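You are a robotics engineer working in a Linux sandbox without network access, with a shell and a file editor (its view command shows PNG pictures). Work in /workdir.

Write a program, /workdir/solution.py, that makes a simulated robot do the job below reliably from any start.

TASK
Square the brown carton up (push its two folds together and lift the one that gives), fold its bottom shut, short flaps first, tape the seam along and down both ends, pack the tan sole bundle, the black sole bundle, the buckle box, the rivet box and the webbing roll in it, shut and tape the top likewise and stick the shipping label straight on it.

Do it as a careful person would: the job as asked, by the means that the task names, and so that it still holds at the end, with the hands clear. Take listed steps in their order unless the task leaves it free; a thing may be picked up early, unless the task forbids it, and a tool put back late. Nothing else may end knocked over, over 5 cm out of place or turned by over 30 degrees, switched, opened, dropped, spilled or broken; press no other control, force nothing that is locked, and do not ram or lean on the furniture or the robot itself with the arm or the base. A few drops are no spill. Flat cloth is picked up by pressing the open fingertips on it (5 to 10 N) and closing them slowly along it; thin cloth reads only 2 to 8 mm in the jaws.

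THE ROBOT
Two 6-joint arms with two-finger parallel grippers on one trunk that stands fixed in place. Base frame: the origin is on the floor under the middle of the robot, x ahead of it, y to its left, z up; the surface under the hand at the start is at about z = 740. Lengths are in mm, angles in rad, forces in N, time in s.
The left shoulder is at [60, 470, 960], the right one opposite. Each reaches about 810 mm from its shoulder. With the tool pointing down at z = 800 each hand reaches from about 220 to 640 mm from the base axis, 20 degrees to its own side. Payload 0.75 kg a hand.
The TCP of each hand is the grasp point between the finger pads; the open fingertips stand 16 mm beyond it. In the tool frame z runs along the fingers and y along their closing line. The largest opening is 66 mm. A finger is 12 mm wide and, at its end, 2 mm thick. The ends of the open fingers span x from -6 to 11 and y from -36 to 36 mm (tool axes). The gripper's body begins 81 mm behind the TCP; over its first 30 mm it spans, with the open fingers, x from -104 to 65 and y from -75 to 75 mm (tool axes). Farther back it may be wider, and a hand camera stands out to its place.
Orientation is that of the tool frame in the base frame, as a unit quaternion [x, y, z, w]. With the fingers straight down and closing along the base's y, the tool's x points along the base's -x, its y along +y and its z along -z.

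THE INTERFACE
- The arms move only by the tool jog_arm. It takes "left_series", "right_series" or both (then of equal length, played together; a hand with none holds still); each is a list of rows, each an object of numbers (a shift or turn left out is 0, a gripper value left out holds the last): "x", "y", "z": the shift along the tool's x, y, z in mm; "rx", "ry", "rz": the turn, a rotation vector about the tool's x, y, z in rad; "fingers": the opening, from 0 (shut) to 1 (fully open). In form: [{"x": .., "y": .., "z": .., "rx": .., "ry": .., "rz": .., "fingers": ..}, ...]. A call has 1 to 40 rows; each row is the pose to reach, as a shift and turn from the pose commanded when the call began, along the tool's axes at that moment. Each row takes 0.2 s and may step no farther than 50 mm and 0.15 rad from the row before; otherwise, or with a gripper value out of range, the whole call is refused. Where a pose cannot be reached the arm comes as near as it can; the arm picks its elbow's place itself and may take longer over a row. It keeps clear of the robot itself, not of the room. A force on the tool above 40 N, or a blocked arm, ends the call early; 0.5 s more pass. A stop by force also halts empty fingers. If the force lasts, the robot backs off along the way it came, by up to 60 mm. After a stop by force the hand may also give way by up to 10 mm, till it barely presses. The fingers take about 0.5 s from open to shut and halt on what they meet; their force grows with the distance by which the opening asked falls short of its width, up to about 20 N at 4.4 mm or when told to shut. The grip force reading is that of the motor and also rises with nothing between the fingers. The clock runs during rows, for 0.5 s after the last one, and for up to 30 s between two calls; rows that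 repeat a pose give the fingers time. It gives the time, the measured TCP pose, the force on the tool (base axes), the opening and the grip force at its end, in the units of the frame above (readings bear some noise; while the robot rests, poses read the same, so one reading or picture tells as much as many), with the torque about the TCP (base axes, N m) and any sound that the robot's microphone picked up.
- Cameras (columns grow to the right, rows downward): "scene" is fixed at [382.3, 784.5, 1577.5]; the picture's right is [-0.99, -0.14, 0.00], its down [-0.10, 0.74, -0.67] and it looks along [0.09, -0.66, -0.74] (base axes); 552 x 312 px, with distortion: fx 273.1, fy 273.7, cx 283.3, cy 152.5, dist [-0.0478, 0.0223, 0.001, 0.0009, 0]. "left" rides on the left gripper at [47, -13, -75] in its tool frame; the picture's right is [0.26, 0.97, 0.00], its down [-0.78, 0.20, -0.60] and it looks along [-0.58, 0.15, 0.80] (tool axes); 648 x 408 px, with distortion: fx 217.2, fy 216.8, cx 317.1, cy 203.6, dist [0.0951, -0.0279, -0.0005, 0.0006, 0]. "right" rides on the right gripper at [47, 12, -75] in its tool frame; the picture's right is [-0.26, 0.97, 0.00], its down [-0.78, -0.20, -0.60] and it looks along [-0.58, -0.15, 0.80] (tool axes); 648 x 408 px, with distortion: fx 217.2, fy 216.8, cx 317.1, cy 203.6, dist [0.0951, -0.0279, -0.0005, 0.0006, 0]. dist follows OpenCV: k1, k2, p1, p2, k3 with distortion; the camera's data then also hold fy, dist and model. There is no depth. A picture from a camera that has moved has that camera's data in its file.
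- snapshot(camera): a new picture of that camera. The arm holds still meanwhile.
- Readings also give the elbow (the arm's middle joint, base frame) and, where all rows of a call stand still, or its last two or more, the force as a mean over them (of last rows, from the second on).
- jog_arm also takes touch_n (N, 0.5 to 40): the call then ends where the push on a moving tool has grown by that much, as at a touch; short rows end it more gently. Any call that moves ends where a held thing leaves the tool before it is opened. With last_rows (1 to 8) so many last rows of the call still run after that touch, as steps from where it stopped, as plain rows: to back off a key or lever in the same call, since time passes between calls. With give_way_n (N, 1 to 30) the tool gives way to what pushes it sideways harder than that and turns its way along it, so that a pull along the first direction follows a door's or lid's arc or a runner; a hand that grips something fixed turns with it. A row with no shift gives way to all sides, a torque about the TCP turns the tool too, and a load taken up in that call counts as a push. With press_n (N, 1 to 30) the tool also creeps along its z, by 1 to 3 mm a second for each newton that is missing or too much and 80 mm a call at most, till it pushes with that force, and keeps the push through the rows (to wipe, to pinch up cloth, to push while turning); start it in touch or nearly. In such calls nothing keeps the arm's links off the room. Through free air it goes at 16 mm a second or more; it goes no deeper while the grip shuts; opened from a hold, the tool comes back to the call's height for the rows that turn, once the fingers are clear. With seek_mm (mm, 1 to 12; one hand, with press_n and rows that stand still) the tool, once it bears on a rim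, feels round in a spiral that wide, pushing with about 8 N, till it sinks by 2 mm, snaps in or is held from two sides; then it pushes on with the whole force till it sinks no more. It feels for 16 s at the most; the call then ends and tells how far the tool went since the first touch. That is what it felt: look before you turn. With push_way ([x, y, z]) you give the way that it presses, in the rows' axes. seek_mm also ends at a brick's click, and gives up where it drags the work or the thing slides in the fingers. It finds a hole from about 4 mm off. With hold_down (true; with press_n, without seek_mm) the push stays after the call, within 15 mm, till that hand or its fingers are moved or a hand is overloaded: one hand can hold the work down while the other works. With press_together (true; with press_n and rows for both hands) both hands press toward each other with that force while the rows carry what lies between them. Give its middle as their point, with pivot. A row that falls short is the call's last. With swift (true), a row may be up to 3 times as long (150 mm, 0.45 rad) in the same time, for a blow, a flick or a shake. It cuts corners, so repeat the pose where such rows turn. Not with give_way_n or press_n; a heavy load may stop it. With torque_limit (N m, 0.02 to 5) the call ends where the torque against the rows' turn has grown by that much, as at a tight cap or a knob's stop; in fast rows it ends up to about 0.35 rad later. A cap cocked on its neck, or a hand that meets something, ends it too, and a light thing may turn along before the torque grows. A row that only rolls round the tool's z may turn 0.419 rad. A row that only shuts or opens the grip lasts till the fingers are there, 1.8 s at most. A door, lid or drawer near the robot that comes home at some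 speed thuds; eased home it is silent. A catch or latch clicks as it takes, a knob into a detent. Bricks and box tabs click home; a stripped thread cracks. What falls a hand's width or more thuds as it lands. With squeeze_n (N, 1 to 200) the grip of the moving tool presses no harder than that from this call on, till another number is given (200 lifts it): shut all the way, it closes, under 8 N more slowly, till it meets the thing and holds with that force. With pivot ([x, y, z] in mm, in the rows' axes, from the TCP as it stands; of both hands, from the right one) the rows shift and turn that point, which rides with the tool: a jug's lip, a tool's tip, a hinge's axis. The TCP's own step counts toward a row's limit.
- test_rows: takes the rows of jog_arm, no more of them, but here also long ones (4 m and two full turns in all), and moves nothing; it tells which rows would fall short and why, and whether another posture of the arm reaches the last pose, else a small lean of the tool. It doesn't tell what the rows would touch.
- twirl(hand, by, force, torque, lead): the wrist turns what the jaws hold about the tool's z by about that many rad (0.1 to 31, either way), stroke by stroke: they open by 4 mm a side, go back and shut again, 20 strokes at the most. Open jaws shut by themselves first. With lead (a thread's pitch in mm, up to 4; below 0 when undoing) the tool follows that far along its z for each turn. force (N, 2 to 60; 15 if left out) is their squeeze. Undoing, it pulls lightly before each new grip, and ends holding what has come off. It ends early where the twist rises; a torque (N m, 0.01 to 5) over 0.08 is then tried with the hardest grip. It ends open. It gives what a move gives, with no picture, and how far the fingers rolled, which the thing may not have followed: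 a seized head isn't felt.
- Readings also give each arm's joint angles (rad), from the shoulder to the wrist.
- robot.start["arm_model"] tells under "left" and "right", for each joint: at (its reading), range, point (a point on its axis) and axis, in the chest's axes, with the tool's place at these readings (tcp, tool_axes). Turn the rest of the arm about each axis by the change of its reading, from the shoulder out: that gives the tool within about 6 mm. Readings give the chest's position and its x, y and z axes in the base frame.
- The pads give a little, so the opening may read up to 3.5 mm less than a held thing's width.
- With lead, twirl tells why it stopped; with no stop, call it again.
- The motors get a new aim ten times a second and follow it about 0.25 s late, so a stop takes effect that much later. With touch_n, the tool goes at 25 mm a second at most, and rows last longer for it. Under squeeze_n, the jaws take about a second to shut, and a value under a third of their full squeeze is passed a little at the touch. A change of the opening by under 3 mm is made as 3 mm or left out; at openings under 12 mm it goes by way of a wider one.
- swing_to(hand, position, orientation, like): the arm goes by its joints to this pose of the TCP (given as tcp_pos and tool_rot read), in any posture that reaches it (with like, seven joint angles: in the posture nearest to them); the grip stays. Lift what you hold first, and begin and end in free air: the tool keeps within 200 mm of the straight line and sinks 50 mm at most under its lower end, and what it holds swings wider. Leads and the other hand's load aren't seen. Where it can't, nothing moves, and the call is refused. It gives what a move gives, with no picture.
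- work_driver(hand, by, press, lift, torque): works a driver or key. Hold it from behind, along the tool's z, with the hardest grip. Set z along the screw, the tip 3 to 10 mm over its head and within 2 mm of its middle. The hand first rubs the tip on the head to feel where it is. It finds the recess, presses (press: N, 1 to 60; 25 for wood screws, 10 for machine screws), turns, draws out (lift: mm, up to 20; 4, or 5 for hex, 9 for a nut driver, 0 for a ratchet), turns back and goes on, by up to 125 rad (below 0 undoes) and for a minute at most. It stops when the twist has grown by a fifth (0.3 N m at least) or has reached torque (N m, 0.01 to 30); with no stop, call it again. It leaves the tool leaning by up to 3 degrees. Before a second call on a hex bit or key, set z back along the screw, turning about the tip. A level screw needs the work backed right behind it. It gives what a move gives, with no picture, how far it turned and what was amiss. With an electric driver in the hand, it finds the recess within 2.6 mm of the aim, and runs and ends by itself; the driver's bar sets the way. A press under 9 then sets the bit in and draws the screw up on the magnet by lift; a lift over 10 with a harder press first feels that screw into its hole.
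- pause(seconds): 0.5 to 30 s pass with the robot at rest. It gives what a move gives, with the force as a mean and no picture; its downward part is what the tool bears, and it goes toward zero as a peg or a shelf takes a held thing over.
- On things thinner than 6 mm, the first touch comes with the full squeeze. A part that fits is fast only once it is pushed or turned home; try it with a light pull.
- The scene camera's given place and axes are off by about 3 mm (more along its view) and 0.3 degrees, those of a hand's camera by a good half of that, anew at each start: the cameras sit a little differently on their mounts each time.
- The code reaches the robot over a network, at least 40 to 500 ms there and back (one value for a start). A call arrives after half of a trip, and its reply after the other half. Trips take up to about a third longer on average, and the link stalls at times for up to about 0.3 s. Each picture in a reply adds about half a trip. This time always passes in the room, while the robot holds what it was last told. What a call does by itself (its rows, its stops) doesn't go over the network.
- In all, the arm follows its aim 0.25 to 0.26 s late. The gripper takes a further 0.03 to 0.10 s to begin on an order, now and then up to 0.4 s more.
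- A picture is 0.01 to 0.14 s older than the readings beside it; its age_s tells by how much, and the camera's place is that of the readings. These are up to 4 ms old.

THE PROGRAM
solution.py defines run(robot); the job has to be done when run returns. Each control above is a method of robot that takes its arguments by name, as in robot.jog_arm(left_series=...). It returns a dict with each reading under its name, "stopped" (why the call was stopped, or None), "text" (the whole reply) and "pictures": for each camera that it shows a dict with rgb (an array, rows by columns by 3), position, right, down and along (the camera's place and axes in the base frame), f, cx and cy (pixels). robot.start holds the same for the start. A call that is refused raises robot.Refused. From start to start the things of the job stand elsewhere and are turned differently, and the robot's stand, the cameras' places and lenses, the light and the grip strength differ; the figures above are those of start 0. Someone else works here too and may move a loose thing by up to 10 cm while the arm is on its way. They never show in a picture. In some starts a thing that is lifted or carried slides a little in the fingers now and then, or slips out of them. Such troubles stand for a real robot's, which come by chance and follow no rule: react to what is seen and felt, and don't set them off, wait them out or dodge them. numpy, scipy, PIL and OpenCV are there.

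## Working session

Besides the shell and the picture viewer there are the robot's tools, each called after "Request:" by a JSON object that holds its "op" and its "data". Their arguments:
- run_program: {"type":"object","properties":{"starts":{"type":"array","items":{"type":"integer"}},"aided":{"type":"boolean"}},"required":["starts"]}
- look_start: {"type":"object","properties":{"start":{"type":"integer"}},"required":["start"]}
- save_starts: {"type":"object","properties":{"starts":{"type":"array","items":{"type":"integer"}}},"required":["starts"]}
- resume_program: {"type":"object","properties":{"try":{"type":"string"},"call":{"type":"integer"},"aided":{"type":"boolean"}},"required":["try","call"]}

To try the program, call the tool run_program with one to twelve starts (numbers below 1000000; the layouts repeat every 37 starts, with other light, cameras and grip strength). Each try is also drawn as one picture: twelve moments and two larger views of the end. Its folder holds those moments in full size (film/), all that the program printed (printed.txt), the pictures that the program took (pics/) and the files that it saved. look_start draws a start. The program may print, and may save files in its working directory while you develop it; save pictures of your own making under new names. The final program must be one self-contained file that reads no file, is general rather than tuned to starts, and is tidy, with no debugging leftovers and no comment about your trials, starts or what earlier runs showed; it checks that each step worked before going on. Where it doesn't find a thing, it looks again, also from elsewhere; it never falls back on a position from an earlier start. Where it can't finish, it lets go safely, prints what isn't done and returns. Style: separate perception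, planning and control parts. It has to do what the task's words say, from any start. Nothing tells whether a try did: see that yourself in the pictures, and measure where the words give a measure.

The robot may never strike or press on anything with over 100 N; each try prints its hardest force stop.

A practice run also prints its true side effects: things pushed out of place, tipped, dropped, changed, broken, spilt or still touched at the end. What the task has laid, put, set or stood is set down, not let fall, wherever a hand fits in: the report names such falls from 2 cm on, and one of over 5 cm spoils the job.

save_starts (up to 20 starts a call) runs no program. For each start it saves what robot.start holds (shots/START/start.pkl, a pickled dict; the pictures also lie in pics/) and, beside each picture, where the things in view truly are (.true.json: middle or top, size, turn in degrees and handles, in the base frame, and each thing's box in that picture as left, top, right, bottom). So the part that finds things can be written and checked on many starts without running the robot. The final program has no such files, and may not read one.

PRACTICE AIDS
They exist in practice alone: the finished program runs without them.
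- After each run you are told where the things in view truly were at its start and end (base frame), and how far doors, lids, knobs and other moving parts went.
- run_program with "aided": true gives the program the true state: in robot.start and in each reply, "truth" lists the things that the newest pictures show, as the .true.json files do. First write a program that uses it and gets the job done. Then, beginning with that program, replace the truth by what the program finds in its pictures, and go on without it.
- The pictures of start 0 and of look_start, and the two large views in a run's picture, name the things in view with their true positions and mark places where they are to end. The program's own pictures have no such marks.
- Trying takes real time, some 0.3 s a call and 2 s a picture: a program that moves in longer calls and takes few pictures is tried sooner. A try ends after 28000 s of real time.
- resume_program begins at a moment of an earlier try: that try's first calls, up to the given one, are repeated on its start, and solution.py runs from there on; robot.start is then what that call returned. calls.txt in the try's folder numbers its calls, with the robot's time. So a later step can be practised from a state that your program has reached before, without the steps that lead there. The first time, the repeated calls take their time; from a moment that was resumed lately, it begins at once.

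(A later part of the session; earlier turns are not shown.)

```bash
cd /workdir && cat src/plan.py
```

```text
# ======================================================================
# Planning: clearances and hand poses
# ======================================================================

def skin(solid, spacing):
    """Points on the edges and diagonals of a convex solid."""
    pairs = [(a, b) for a in range(len(solid)) for b in range(a)]
    return np.concatenate([np.linspace(solid[a], solid[b], int(np.linalg.norm(solid[a] - solid[b]) / spacing) + 2)
                           for a, b in pairs])


FINGER_SKIN = thinned(skin(finger_solids(np.eye(4), 0)[0], 4.0), 5.0)
BODY_SKIN = thinned(np.concatenate([skin(solid, 9.0) for solid in hand_solids(np.eye(4), 0)[2:]]), 10.0)


def hand_points(T, width, tips=0.0):
    """Points all over a hand, leaving out the last `tips` mm of the fingers."""
    finger = FINGER_SKIN[FINGER_SKIN[:, 2] <= TIP - tips] + vec(0, width / 2, 0)
    return place(T, np.concatenate([finger, finger * vec(1, -1, 1), BODY_SKIN]))


def gap(points, boxes, enough=60.0):
    """The least distance from some points to some boxes, up to `enough`; below zero inside."""
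    low, high, least = points.min(axis=0) - enough, points.max(axis=0) + enough, enough
    for box in boxes:
        if np.all(box.max(axis=0) > low) and np.all(box.min(axis=0) < high):
            edges = box[[4, 2, 1]] - box[0]
            size = np.sqrt((edges ** 2).sum(axis=1))
            beyond = np.abs((edges / size[:, None]) @ (points - box.mean(axis=0)).T) - size[:, None] / 2
            least = min(least, (np.sqrt((np.maximum(beyond, 0) ** 2).sum(axis=0)) + np.minimum(beyond.max(axis=0), 0)).min())
    return least


def hand_boxes(T, width):
    """Boxes that enclose a hand."""
    return hand_solids(T, width)[2:] + [block(T, (-12, -width / 2 - 10, -15), (16, width / 2 + 10, TIP)),
                                        block(T, (-16, -width / 2 - 28, -80), (30, width / 2 + 28, -15))]


def ease(side, poses, obstacles, width, tips=0.0, beat=0.0):
    """How comfortably an arm takes these poses in turn: 1 with room to spare, below 0 not at all.

    `obstacles` is a list of boxes, or one such list for each pose.  The search ends once it cannot beat `beat`."""
    least, q = 1.0, None
    for T in poses:
        found = inverse(side, T)
        if not found:
            return -np.inf
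        q = found[0] if q is None else q + wrap(found[0] - q, 2 * np.pi)
        stretch = np.linalg.norm(T[:3, 3] - HAND * T[:3, 2] - shoulder(side))
        least = min(least, (REACH - stretch) / 20, joint_margin(q) / 0.25 - 0.2, q[4] / 0.25 - 0.3)
    for k, T in enumerate(poses):
        if least > beat:
            boxes = obstacles[k] if obstacles and isinstance(obstacles[0], list) else obstacles
            least = min(least, gap(hand_points(T, width, tips), boxes, 12) / 12)
    return least


def best_of(side, options, poses_of, obstacles, width, tips=0.0):
    """The first option whose poses are comfortable, or else the most comfortable one, and its comfort."""
    best, most = None, 0.0
    for option in options:
        comfort = ease(side, poses_of(option), obstacles, width, tips, most)
        if comfort > most:
            best, most = option, comfort
        if most >= 1:
            break
    return best, most


def choose(side, options, poses_of, obstacles, width, tips=0.0, what='do that'):
    best, _ = best_of(side, options, poses_of, obstacles, width, tips)
    expect(best is not None, f'the {side} hand has no room to {what}')
    return best


def choose_hand(options, poses_of, obstacles, width, what):
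    """The hand that is more comfortable with one of its options, and that option."""
    found = {side: best_of(side, options[side], poses_of, obstacles, width) for side in options}
    side = max(found, key=lambda side: found[side][1])
    expect(found[side][0] is not None, f'neither hand has room to {what}')
    return side, found[side][0]


def best_pair(shares, poses_of, obstacles, widths, tips=0.0):
    """An option for each hand such that they also keep clear of each other, and their comfort.

    Each of `shares` gives both hands a list of options; `obstacles` is a list of boxes for each pose."""
    best, most = None, 0.0
    for options, first in ((options, first) for options in shares for first in SIDE):
        one, comfort = best_of(first, options[first], poses_of, obstacles, widths[first], tips)
        if comfort > most:
            both = [boxes + hand_boxes(T, widths[first] + 16) for boxes, T in zip(obstacles, poses_of(one))]
            two, other = best_of(OTHER[first], options[OTHER[first]], poses_of, both, widths[OTHER[first]], tips)
            if min(comfort, other) > most:
                best, most = {first: one, OTHER[first]: two}, min(comfort, other)
        if most >= 0.9:
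            break
    return best, most


def choose_both(shares, poses_of, obstacles, widths, tips=0.0, what='do that'):
    best, _ = best_pair(shares, poses_of, obstacles, widths, tips)
    expect(best is not None, f'the hands have no room to {what}')
    return best


FOREARM_SKIN = thinned(skin(block(np.eye(4), (-32, -48, 0), (32, 48, FOREARM + 30)), 20.0), 25.0)


def home(side):
    """A pose high above the hand's own board, out of the other one's way."""
    return tool((330, 380 * SIDE[side], 1050), (0.1, 0, -1), (-1, 0, 0))


def straight(side, q, T):
    """Joint angles that take the hand straight from q to a pose, or None."""
    start, way = forward(side, q), [q]
    count = int(np.linalg.norm(T[:3, 3] - start[:3, 3]) / 15) + 1
    for k in range(1, count + 1):
        after = nearest_posture(side, between(start, T, k / count), way[-1])
        if after is None or joint_margin(after) < 0.05 or np.abs(after - way[-1]).max() > 0.4:
            return None
        way.append(after)
    return way


# Straight ways out of a tight place: back along the fingers, up, and towards the shoulder.
EXITS = ((0, 0, 0), (0, 45, 0), (45, 0, 0), (0, 100, 0), (100, 0, 0), (50, 100, 0), (0, 70, 70), (0, 170, 0), (0, 170, 90),
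         (0, 20, 110), (0, 260, 60))


def route(side, start, end, shapes, obstacles, resting, room=24.0, swerves=(0,)):
    """Joint angles along a clear way between two postures: a straight way out, and the rest.

    `shapes` are the points that ride with the tool at the start and at the end; a detour leads past the pose `resting`."""
    def clearance(q, shape):
        _, fore, _, hand = chain(side, q)
        return min(gap(place(hand, shape), obstacles, room), gap(place(fore, FOREARM_SKIN), obstacles, room))

    def exits(q, shape):
        T, least = forward(side, q), min(clearance(q, shape), 12) - 3
        inward = unit((shoulder(side) - T[:3, 3]) * (1, 1, 0))
        ways = [straight(side, q, shift(*(place(rz(swerve), inward) * near + vec(0, 0, up))) @ T @ shift(z=-back))
                for back, up, near in EXITS for swerve in (swerves if near else (0,))]
        ways = [(way, clearance(way[-1], either)) for way in ways if way and all(clearance(q, shape) >= least for q in way[::2])]
        return [(way, margin) for way, margin in ways if margin >= least]

    def sweep(a, b):
        return np.abs(a - b) @ vec(450, 450, 400, 150, 220, 90)

    def clear(a, b, at_a, at_b):
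        length = sweep(a, b)
        shares = np.linspace(0, 1, int(length / 25) + 2)
        return all(clearance(a + (b - a) * s, either) >= min(room, at_a + 0.1 * s * length, at_b + 0.1 * (1 - s) * length) - 3
                   for s in shares[np.argsort(np.arange(len(shares)) % 4, kind='stable')])

    def cost(plan):
        out, via, back, at_a, at_b = plan
        stops = [start, out[-1], *via, back[-1], end]
        return sum(map(sweep, stops, stops[1:])) + 25 * (2 * room - at_a - at_b)

    if clearance(end, shapes[1]) < 0:
        raise Trouble(f'the {side} hand has no room at {np.round(forward(side, end)[:3, 3])}')
    either = thinned(np.concatenate(shapes), 12.0)
    vias = [[]] + [inverse(side, T)[:1] for T in (resting, shift(-40, -SIDE[side] * 130, 90) @ resting)]
    outs, backs, tried = exits(start, shapes[0]), exits(end, shapes[1]), {}
    plans = [(out, via, back, at_a, at_b) for out, at_a in outs for back, at_b in backs for via in vias]
    for out, via, back, at_a, at_b in sorted(plans, key=cost):
        stops, margins = [out[-1], *via, back[-1]], [at_a, *[room] * len(via), at_b]
        for leg in zip(stops, stops[1:], margins, margins[1:]):
            key = np.r_[leg[0], leg[1]].tobytes()
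            tried[key] = tried[key] if key in tried else clear(*leg)
            if not tried[key]:
                break
        else:
            across = [q for a, b in zip(stops, stops[1:]) for q in np.linspace(a, b, int(sweep(a, b) / 15) + 2)[1:]]
            return out, out[-1:] + across + back[-2::-1]
    if len(swerves) == 1:
        return route(side, start, end, shapes, obstacles, resting, 16.0, (0, 45, -45, 90, -90))
    raise Trouble(f'the {side} hand finds no clear way to {np.round(forward(side, end)[:3, 3])}')


def leaning(side, x, y, z, tilt, towards, yaw):
    """A pose of the left hand, or its mirror image for the right one; at yaw 0 the camera is on the robot's side."""
    s = SIDE[side]
    return tool((x, s * y, z), (sin(tilt) * cos(towards), s * sin(tilt) * sin(towards), -cos(tilt)), (-cos(yaw), -s * sin(yaw), 0))


def lookout(side, target, distance, elevation, azimuth, obstacles, load=()):
    """A pose whose camera sees a target over the fingers from about that way; the azimuth is mirrored for the right hand."""
    s = SIDE[side]
    sight = inv(tool((47, -13 * s, -75), (-0.32, 0.08 * s, 1), (1, 0, 0), 0))
    options = [tool(target + distance * way, -way, -vec(cos(roll), s * sin(roll), 0), 0) @ sight
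               for up, aside in ((0, 0), (0, 20), (0, -20), (12, 0), (12, 40), (-12, 20), (12, -40), (25, 60), (-25, 60))
               for way in [vec(cos(elevation + up) * cos(azimuth + aside), s * cos(elevation + up) * sin(azimuth + aside),
                               sin(elevation + up))]
               for roll in (0, 45, -45, 90, -90, 135, -135)]
    options = [T for T in options if not load or gap(place(T, np.concatenate([skin(box, 30.0) for box in load])), obstacles) > 25]
    return choose(side, options, lambda T: [T, T @ shift(z=25)], obstacles, 66, what='look from')


DOWN = tool((0, 0, 0), (0, 0, -1), (-1, 0, 0))


def pointings(tilts):
    """Ways to point the fingers down, the more upright ones first, as poses with the fingertips at the origin."""
    return [rz(towards) @ ry(-tilt) @ rz(roll) @ DOWN
            for tilt in tilts for towards in range(0, 360, 30) for roll in range(0, 360, 45)]


def touching(pointing, point, normal, off=0.0, finger=0.0):
    """A pointing, moved so that the fingertip at the tool's y = `finger` stands `off` before a point of a surface.

    The normal points into the surface."""
    corners = place(pointing, [(x, finger + y, TIP) for x in (-6, 11) for y in ((0, 2 * np.sign(finger)) if finger else (-2, 2))])
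    depth = corners @ normal
    leading = np.average(corners, axis=0, weights=np.exp(depth / 2))
    return shift(*(point - leading - normal * (depth.max() - leading @ normal + off))) @ pointing


def pressing(carton, name, angle, pointing, way=1, along=0.0, radius=60.0, off=0.0, width=0.0):
    """A hand that pushes on a flap's outer face (way 1) or inner face (-1), and the direction of that push.

    A shut hand pushes with its fingertips, an open one straddles the flap and pushes with one pad."""
    F, T = carton.crease(name) @ ry(angle), rz(carton.yaw) @ pointing
    normal, point = way * F[:3, 0], place(F, (-way * CARD / 2, along, radius))
    if not width:
        return touching(T, point, normal, off), normal
    sign = way * np.sign(T[:3, 1] @ carton.crease(name)[:3, 0])
    T, facing = touching(T, point, normal, 0, -sign * width / 2), sign * T[:3, 1]
    past_edge = (place(T, (0, -sign * width / 2, TIP)) - point - (FLAP - radius) * F[:3, 2]) @ facing
    return shift(*(-facing * max(past_edge, 0) - normal * off)) @ T, normal


def astride(tilts=(30, 45, 15), rolls=(0, 15, -15, 30, -30)):
    """Pointings that close across the seam and lean along it."""
    return [rx(roll) @ ry(way * tilt) @ tool((0, 0, 0), (0, 0, -1), (camera, 0, 0))
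            for roll in rolls for tilt in tilts for way in (1, -1) for camera in (1, -1)]


DIAGONAL = np.degrees(np.arctan2(WIDTH + 2 * CARD, LENGTH + 2 * CARD))


def straddle(side, shear, tilt, camera, swivel, off=0.0):
    """An open hand with a pad on either side of an upright corner, in a frame whose x runs along the carton's diagonal."""
    corner = (LENGTH / 2 + CARD + WIDTH / 2 * cos(shear), WIDTH / 2 + CARD, 0)
    wall = 2 * (DIAGONAL + swivel)
    return (rz(90 + 90 * SIDE[side] - DIAGONAL) @ shift(*np.negative(corner)) @ rz(DIAGONAL + swivel)
            @ shift(33 * sin(wall) - off - max(11 * camera * sin(tilt), -6 * camera * sin(tilt)), 33 * cos(wall))
            @ ry(tilt) @ tool((0, 0, 0), (1, 0, 0), (0, 0, camera)))


def flipping(carton, stage, option, off=0.0):
    """A hand on its corner while the carton's diagonal has a pose and the carton is rolled about it."""
    (diagonal, roll), (side, way, camera, tilts, swivel) = stage, option
    return diagonal @ rx(way * roll) @ straddle(side, carton.shear, np.interp(roll, (0, 180), tilts), camera, swivel, off)


def plan_flip(bench, carton, goal):
    """The stages of turning the carton over, an option for each hand, and their comfort."""
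    start = carton.rim @ shift(z=-63) @ rz(DIAGONAL)
    end = level(goal.x, goal.y, goal.yaw - DIAGONAL, TABLE_Z + 63 + CARD / 2)
    high = [level(*A[:2, 3], heading(A), 935) for A in (start, end)]
    stages = ([(between(start, high[0], share, 0), 0) for share in (0, 0.5)]
              + [(between(*high, k ** 2 / 36, 0), 30 * k) for k in range(7)]
              + [(between(high[1], end, share, 0), 180) for share in (0.25, 0.5, 1)])
    body = [place(inv(start), plate) for plate in carton.solids()]
    shares = [{side: [(side, way, camera, tilts, swivel) for swivel in (0, -8, 8) for camera in (1, -1)
                      for tilts in ((25, -35), (15, -40), (35, -40), (35, -30))] for side in SIDE} for way in (1, -1)]
    obstacles = [bench.obstacles('carton') + [place(A @ rx(roll), plate) for plate in body] * (roll % 180 == 0)
                 for A, roll in stages]
    return stages, *best_pair(shares, lambda option: [flipping(carton, stage, option, 18) for stage in stages], obstacles,
                              dict.fromkeys(SIDE, 66))


def hook(side, point, tilt, swivel=0.0, lean=0.0, width=66.0):
    """In the carton's frame: the hand whose outer finger lays its pad's edge against the fold on that side."""
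    s = SIDE[side]
    T = rx(-s * lean) @ rz(s * swivel) @ tool((0, 0, 0), (0, -s * sin(tilt), -cos(tilt)), (-1, 0, 0))
    return shift(*point) @ T @ shift(y=-s * width / 2)


def edge_hook(side, flat, turn, along, lean, off=0.0):
    """A hook on one of the flat carton's edges: a fold at turn 0, the flaps' ends at 90."""
    T = ry(lean) @ hook(side, (0, 0, 0), 11)
    lowest = place(T, [(x, SIDE[side] * 33, TIP) for x in (-6, 11)])[:, 2].min()
    half = FLAT_SIZE[turn % 180 == 0] / 2
    height = 7 if turn % 180 == 0 and SIDE[side] * cos(turn) < 0 else 2.5
    return flat.frame @ shift(y=-WIDTH / 2) @ rz(turn) @ shift(along, SIDE[side] * (half + off), height - lowest) @ T


def opening_stage(C, shear, heights, slide, back_off=-1.5):
    """Both hooks for a tube opened to `shear`, slid to the right by `slide` times its shrinking, and the diagonal."""
    y = -slide * WIDTH * (1 - cos(shear))
    swivel, lean = np.interp(shear, (10, 16), (0, -90)), np.interp(shear, (12, 40, 90), (0, 5, 50))
    left = hook('left', (-10, y + LENGTH / 2 + CARD * sin(shear) - 6 * sin(swivel) * cos(lean) + back_off,
                         heights[0] + 4 * sin(lean)), 15, swivel, lean)
    right = hook('right', (-10, y - LENGTH / 2 - WIDTH * cos(shear) - back_off,
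                           heights[1] + WIDTH * (sin(shear) - sin(2)) - np.interp(shear, (20, 70), (0, 10))),
                 np.interp(shear, (20, 70), (15, 25)))
    return C @ left, C @ right, C[:3, :3] @ unit((0, LENGTH + WIDTH * cos(shear), -WIDTH * sin(shear)))


def notch(C, shear, lean):
    """The right hook in the fold that it has lifted; it may lean along that fold to reach further."""
    lean = np.interp(shear, (82, 100), (0, lean))
    return (C @ shift(-10, -LENGTH / 2 - WIDTH * cos(shear), CARD + WIDTH * sin(shear) + 7 * sin(lean)) @ ry(-lean)
            @ hook('right', (0, 0, 0), np.interp(shear, (96, 134), (20, 35))))


def towards_end(carton, name, end):
    """The sign of the way along a flap's crease that leads to the named wall."""
    return np.sign(place(inv(carton.crease(name)), carton.crease(end)[:3, 3])[1])


def flap_grips(carton, name, end, along, radius, tilts):
    """Poses, in a long flap's own frame, that pinch it towards one end and lean that way."""
    way = towards_end(carton, name, end)
    return [tool((0, way * along, radius), (0, -way * sin(tilt), -cos(tilt)), (0, way * camera, 0))
            for tilt in tilts for camera in (1, -1)]


def on_flap(carton, name, grip, angle=None):
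    """The hand's pose for a grip on a flap that stands at an angle, or as it is."""
    return carton.crease(name) @ ry(carton.flaps[name] if angle is None else angle) @ grip


def wedge(carton, across, tilt, camera, height):
    """An open hand in the gap between the short flaps, closing along the seam."""
    return carton.rim @ shift(0, across, height) @ rx(-tilt) @ tool((0, 0, 0), (0, 0, -1), (0, camera, 0))


LONG_FLAP = {'left': 'back', 'right': 'front'}
LETTING_GO = {'left': 46.0, 'right': 41.0}


def plan_long_flaps(bench, way):
    """How to fold the long flaps and carry the carton by them along a way.

    Gives the hand that begins, both grips, the flaps' angles while carrying, and how the other hand holds the short flaps."""
    carton, goal = bench.carton, way[-1]

    def held(side, grip, angle, furthest):
        name = LONG_FLAP[side]
        return ([on_flap(carton, name, grip) @ shift(z=-55)]
                + [on_flap(carton, name, grip, passed) for passed in np.linspace(carton.flaps[name], angle, 4)]
                + [on_flap(stage, name, grip, angle) for stage in way]
                + [on_flap(goal, name, grip, furthest), on_flap(goal, name, grip, LETTING_GO[side]) @ shift(z=-40)])

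    def plan(first):
        angles = {'left': max(48, carton.flaps['back']), 'right': 68 if first == 'right' else max(15, carton.flaps['front'])}
        found = {side: best_of(side, flap_grips(carton, name, side, 76, 46, (55, 50, 45, 60, 40, 35)),
                               lambda grip: held(side, grip, angles[side], 70 if side == first else LETTING_GO[side]),
                               bench.obstacles('carton'), 30)
                 for side, name in LONG_FLAP.items()}
        grips, comfort = {side: found[side][0] for side in SIDE}, min(found[side][1] for side in SIDE)
        if not comfort or carton.flaps[LONG_FLAP[first]] > 25:
            return (first, grips, angles, None), 2 * comfort
        boxes = (bench.obstacles(*SHORT) + carton.changed({LONG_FLAP[first]: 45}).solids(SHORT)
                 + hand_boxes(on_flap(carton, LONG_FLAP[first], grips[first], 45), 0))
        wedging, room = best_of(OTHER[first], [(SIDE[first] * across, tilt, camera) for tilt in (0, 7, 14, 21)
                                               for across in (12, 0, 24, -12, -24) for camera in (1, -1)],
                                lambda option: [wedge(carton, *option, height) for height in (-12, 40, 70)], boxes, 56)
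        return (first, grips, angles, wedging), min(comfort, room)

    best, comfort = max(map(plan, SIDE), key=lambda found: found[1])
    expect(comfort > 0, 'the hands have no room to fold the long flaps')
    return best


def carried(start, goal, share):
    """The carton part of the way to another place, turning about its middle."""
    x, y, _ = start.middle + share * (goal.middle - start.middle)
    return start.placed(x, y, start.yaw + share * wrap(goal.yaw - start.yaw))


def sliding_way(bench, goal):
    """Stages of the flat carton on its way to a place, and whether its right end has to be lifted over the things beside it."""
    def room(stage, side):
        outline = skin(block(stage.frame @ shift(y=-WIDTH / 2), (*np.divide(FLAT_SIZE, -2), 0), (*np.divide(FLAT_SIZE, 2), 0)), 15.0)
        return gap(outline, [board_solid(side, bench.boards[side], (-60, 60))])

    def centred(stage):
        asides = (0, 4, -4, 8, -8, 12, -12, 18, -18)
        return max((stage.changed(y=stage.y + aside) for aside in asides), key=lambda there: min(8, *(room(there, side) for side in SIDE)))

    def kept_right(stage):
        return stage if room(stage, 'left') > 8 else kept_right(stage.changed(y=stage.y - 4))

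    direct = [carried(bench.carton, goal, share) for share in np.linspace(0, 1, 9)[1:-1]]
    way = list(map(centred, direct))
    lifted = min(room(stage, side) for stage in way for side in SIDE) < -6
    return [bench.carton, *(map(kept_right, direct) if lifted else way), goal], lifted


def free_place(bench, carton, spot, room=8.0):
    """The carton as near to a spot (x, y, yaw) as the table's edge and the other things allow."""
    others = [board_solid(side, T, (-60, 60)) for side, T in bench.boards.items()] + bench.things(*bench.packed)
    shape = np.concatenate([skin(plate, 25.0) for plate in carton.placed(0, 0, spot[2]).solids()])
    shape = thinned(shape[shape[:, 2] < LABEL_Z], 10.0)
    for x, y in sorted(patch(spot, 130, 5.0).reshape(-1, 2), key=lambda place: np.hypot(*(place - spot[:2]))):
        if x > bench.edge[0, 3] + (110 if isinstance(carton, Tube) else 66) and gap(shape + (x, y, 0), others) > room:
            return carton.placed(x, y, spot[2])
    raise Trouble('there is no room for the carton on the table')


def hook_room(bench, flat):
    """How much room the things on the boards leave for the hooks at both folds of the flat carton."""
    hooks = opening_stage(flat.frame, flat.shear, (2, 8.5), 0, 0)[:2]
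    return min(gap(hand_points(T, 66), bench.things()) for T in hooks)


def opening_place(bench, flat):
    """Where the flat carton is to be shifted next on its way to a place where it can be opened and taken up."""
    if abs(flat.yaw) > 25:
        return free_place(bench, flat, (400, flat.middle[1], np.sign(flat.yaw) * max(12, abs(flat.yaw) - 60)), 2)
    middle = np.mean([T[1, 3] for T in bench.boards.values()])
    return max((free_place(bench, flat, (455, middle + aside, 0), 2) for aside in range(-45, 20, 8)),
               key=lambda there: min(hook_room(bench, there), 16) - abs(there.middle[1] - flat.middle[1]) / 50)


def folding_place(bench, carton):
    """A place where one of the hands reaches well over the carton's middle."""
    there = free_place(bench, carton, (380, -45, 88))
    return there if there.y < -15 else free_place(bench, carton, (380, 45, 88))


def taping_place(bench, carton):
    """A place where the left hand can take the gun along the whole seam, and has room to take it up beside the carton."""
    beside = bench.boards['left'][1, 3] - 325
    return free_place(bench, carton.changed(dict.fromkeys(WALLS, 60.0)), (385, np.clip(beside, -40, -18), 45))


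ROLLER = 12.0
GUN_GRIP = tool((-172, 33, -12), (sin(35), 0, -cos(35)), (1, 0, 0))


def lifting_way(bench, name, lying, grip):
    """The hand's way up with a thing.

    Lying flat in the air the gun would twist in the fingers, so it is raised on its nose and then carried upright."""
    if name != 'gun':
        return [shift(z=48) @ lying @ grip]

    upright = level(420, bench.carton.y + 310, 45, 900) @ gun_at(0, 0, 0) @ grip

    def way(turn, about):
        raised = [lying @ shift(184 * cos(pitch) - 172 - pitch / 2, 33, -29) @ shift(-about) @ rz(turn * min(1, pitch / 21))
                  @ shift(about) @ ry(pitch) @ shift(-12, -33, 29) @ grip for pitch in range(0, 57, 7)]
        return raised + [frame(between(raised[-1], upright, 0.25)[:3, :3], raised[-1][:3, 3] + (-20, 15, 100)), upright]

    gun = place(inv(grip), np.concatenate([skin(box, 15.0) for box in boxes_of('gun', np.eye(4))]))
    others = bench.things('gun') + bench.carton.solids()
    ways = [way(turn, about) for turn in (20, 35, 0, -6, 50) for about in (60, 0, 120, 184)]
    return choose('left', [way for way in ways if min(gap(place(T, gun), others) for T in way[2:]) > 5],
                  lambda way: way[1:], others, 22, what='raise the gun')


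def gun_at(along, height, lean):
    """In the rim's frame: the gun with its roller there and its handle leaning forward."""
    return shift(along, 0, height) @ ry(lean) @ frame(np.column_stack([(0, 0, -1), (-1, 0, 0), (0, 1, 0)]), 0)


def steadying(carton):
    """Ways for the right hand to lean on the front flap, clear of the seam."""
    return [carton.rim @ tool((-20, -62, 3), (sin(25), sin(35), -cos(42)), (1, 0, 0)) @ rz(turn) for turn in (0, 180, 90, -90)]


GRIP_DEPTH = 13.0

# The soles lie crosswise at the ends and the boxes between them, which leaves room to bend the short flaps well in.
# Along and across the seam, height above the floor, height of letting go, and rolls of the hand to choose from.
SLOTS = {'tan sole bundle': (61, 0, 0, 0, (16, 19, 13)), 'black sole bundle': (-58, 0, 0, 0, (-16, -19, -13, -10)),
         'buckle box': (0, -34, 0, 6, (0,)), 'rivet box': (0, 42, 0, 8, (0,)), 'webbing roll': (0, -20, 36, 1, (0,))}


def slot(carton, name):
    along, across, height, _, _ = SLOTS[name]
    return level(carton.x, carton.y, carton.yaw, TABLE_Z + 2 * CARD) @ level(along, across, -90, height)


def way_in(carton, name, grip, turn, roll, pitch):
    """The hand's way down into the carton with one of the goods, which it holds with `grip` in that thing's frame."""
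    (length, width, _), goal = GOODS[name], slot(carton, name)
    lift = max(SLOTS[name][3], abs(sin(roll)) * width / 2 + abs(sin(pitch)) * length / 2)
    put = shift(z=lift) @ goal @ rx(roll) @ ry(pitch) @ rz(-turn) @ grip
    inward = shift(*(carton.rim[:3, 3] - goal[:3, 3]) * (0.2, 0.2, 0))
    return [inward @ shift(z=140) @ put, inward @ shift(z=55) @ put, shift(z=15) @ put, put]


def attitudes(name):
    """The turns, rolls and pitches with which one of the goods may be set down."""
    length, width, _ = GOODS[name]
    return [(turn, roll, pitch) for pitch in (0, 12, 22)[:3 if length < 100 else 1] for roll in SLOTS[name][4]
            for turn in ((0, 180) if length > width else range(0, 360, 30))]


def packing_grip(bench, name, carton):
    """How to take one of the goods with room both where it lies and in the carton, and the comfort of that.

    The way is told by how the jaws will cant the thing, and by the grip in the thing's frame."""
    def poses(option):
        attitude, cant, grip = option
        take = bench.places[name] @ cant @ grip
        return [take, shift(z=50) @ take, *way_in(carton, name, grip, *attitude)[2::-1]]

    options = [(attitude, shift(z=20 * abs(sin(cant))) @ rx(cant),
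                rz(attitude[0]) @ shift(off_middle, 0, GOODS[name][2] - GRIP_DEPTH) @ ry(-lean) @ DOWN)
               for cant in (0, 9, -9) for off_middle in (0, 10, -10)[:1 if cant else 3] for lean in (0, 7, -7, 15, 22, 29, 36)
               for attitude in attitudes(name)]
    option, comfort = best_of('right', sorted(options, key=lambda option: option[0][2]), poses,
                              bench.obstacles(name, 'carton') + carton.solids(), GOODS[name][1] + 8, 8)
    return option and option[1:], comfort


def packing_place(bench):
    """A place for the carton at which both soles can be taken up beside it and set down in it."""
    splayed = Carton(0, 0, 0, legs=False, flaps={'front': -41, 'back': -41})
    best, most = free_place(bench, splayed, (380, -45, 90)), 0.0
    for x in (380, 355, 335, 315):
        nearest = free_place(bench, splayed, (x, -45, 90))
        for there in (nearest.changed(y=nearest.y + aside) for aside in (0, 10, 20, 30) if most < 0.4):
            comfort = min([packing_grip(bench, name, there)[1] for name in bench.places if 'sole' in name], default=1)
            best, most = max((best, most), (there, comfort), key=lambda found: found[1])
    return best.changed(dict.fromkeys(WALLS, 0.0))


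def packing_way(bench, name, grip):
    ways = [way_in(bench.carton, name, grip, *attitude) for attitude in attitudes(name)]
    return choose('right', ways, lambda way: way[2::-1], bench.obstacles(), GOODS[name][1] + 8, 8, f'put the {name} in')


LABEL_GRIP = shift(13 - LABEL_SIZE[0] / 2) @ rz(-35) @ ry(12) @ tool((0, 0, 0), (1, 0, 0), (0, 1, 0))
LABEL_ACROSS = 41.0


def label_at(carton, along, height, pitch):
    """The hand that holds the label with its gripped end there, in the rim's frame."""
    return carton.rim @ shift(along, LABEL_ACROSS, height) @ ry(pitch) @ shift(LABEL_SIZE[0] / 2) @ LABEL_GRIP
```

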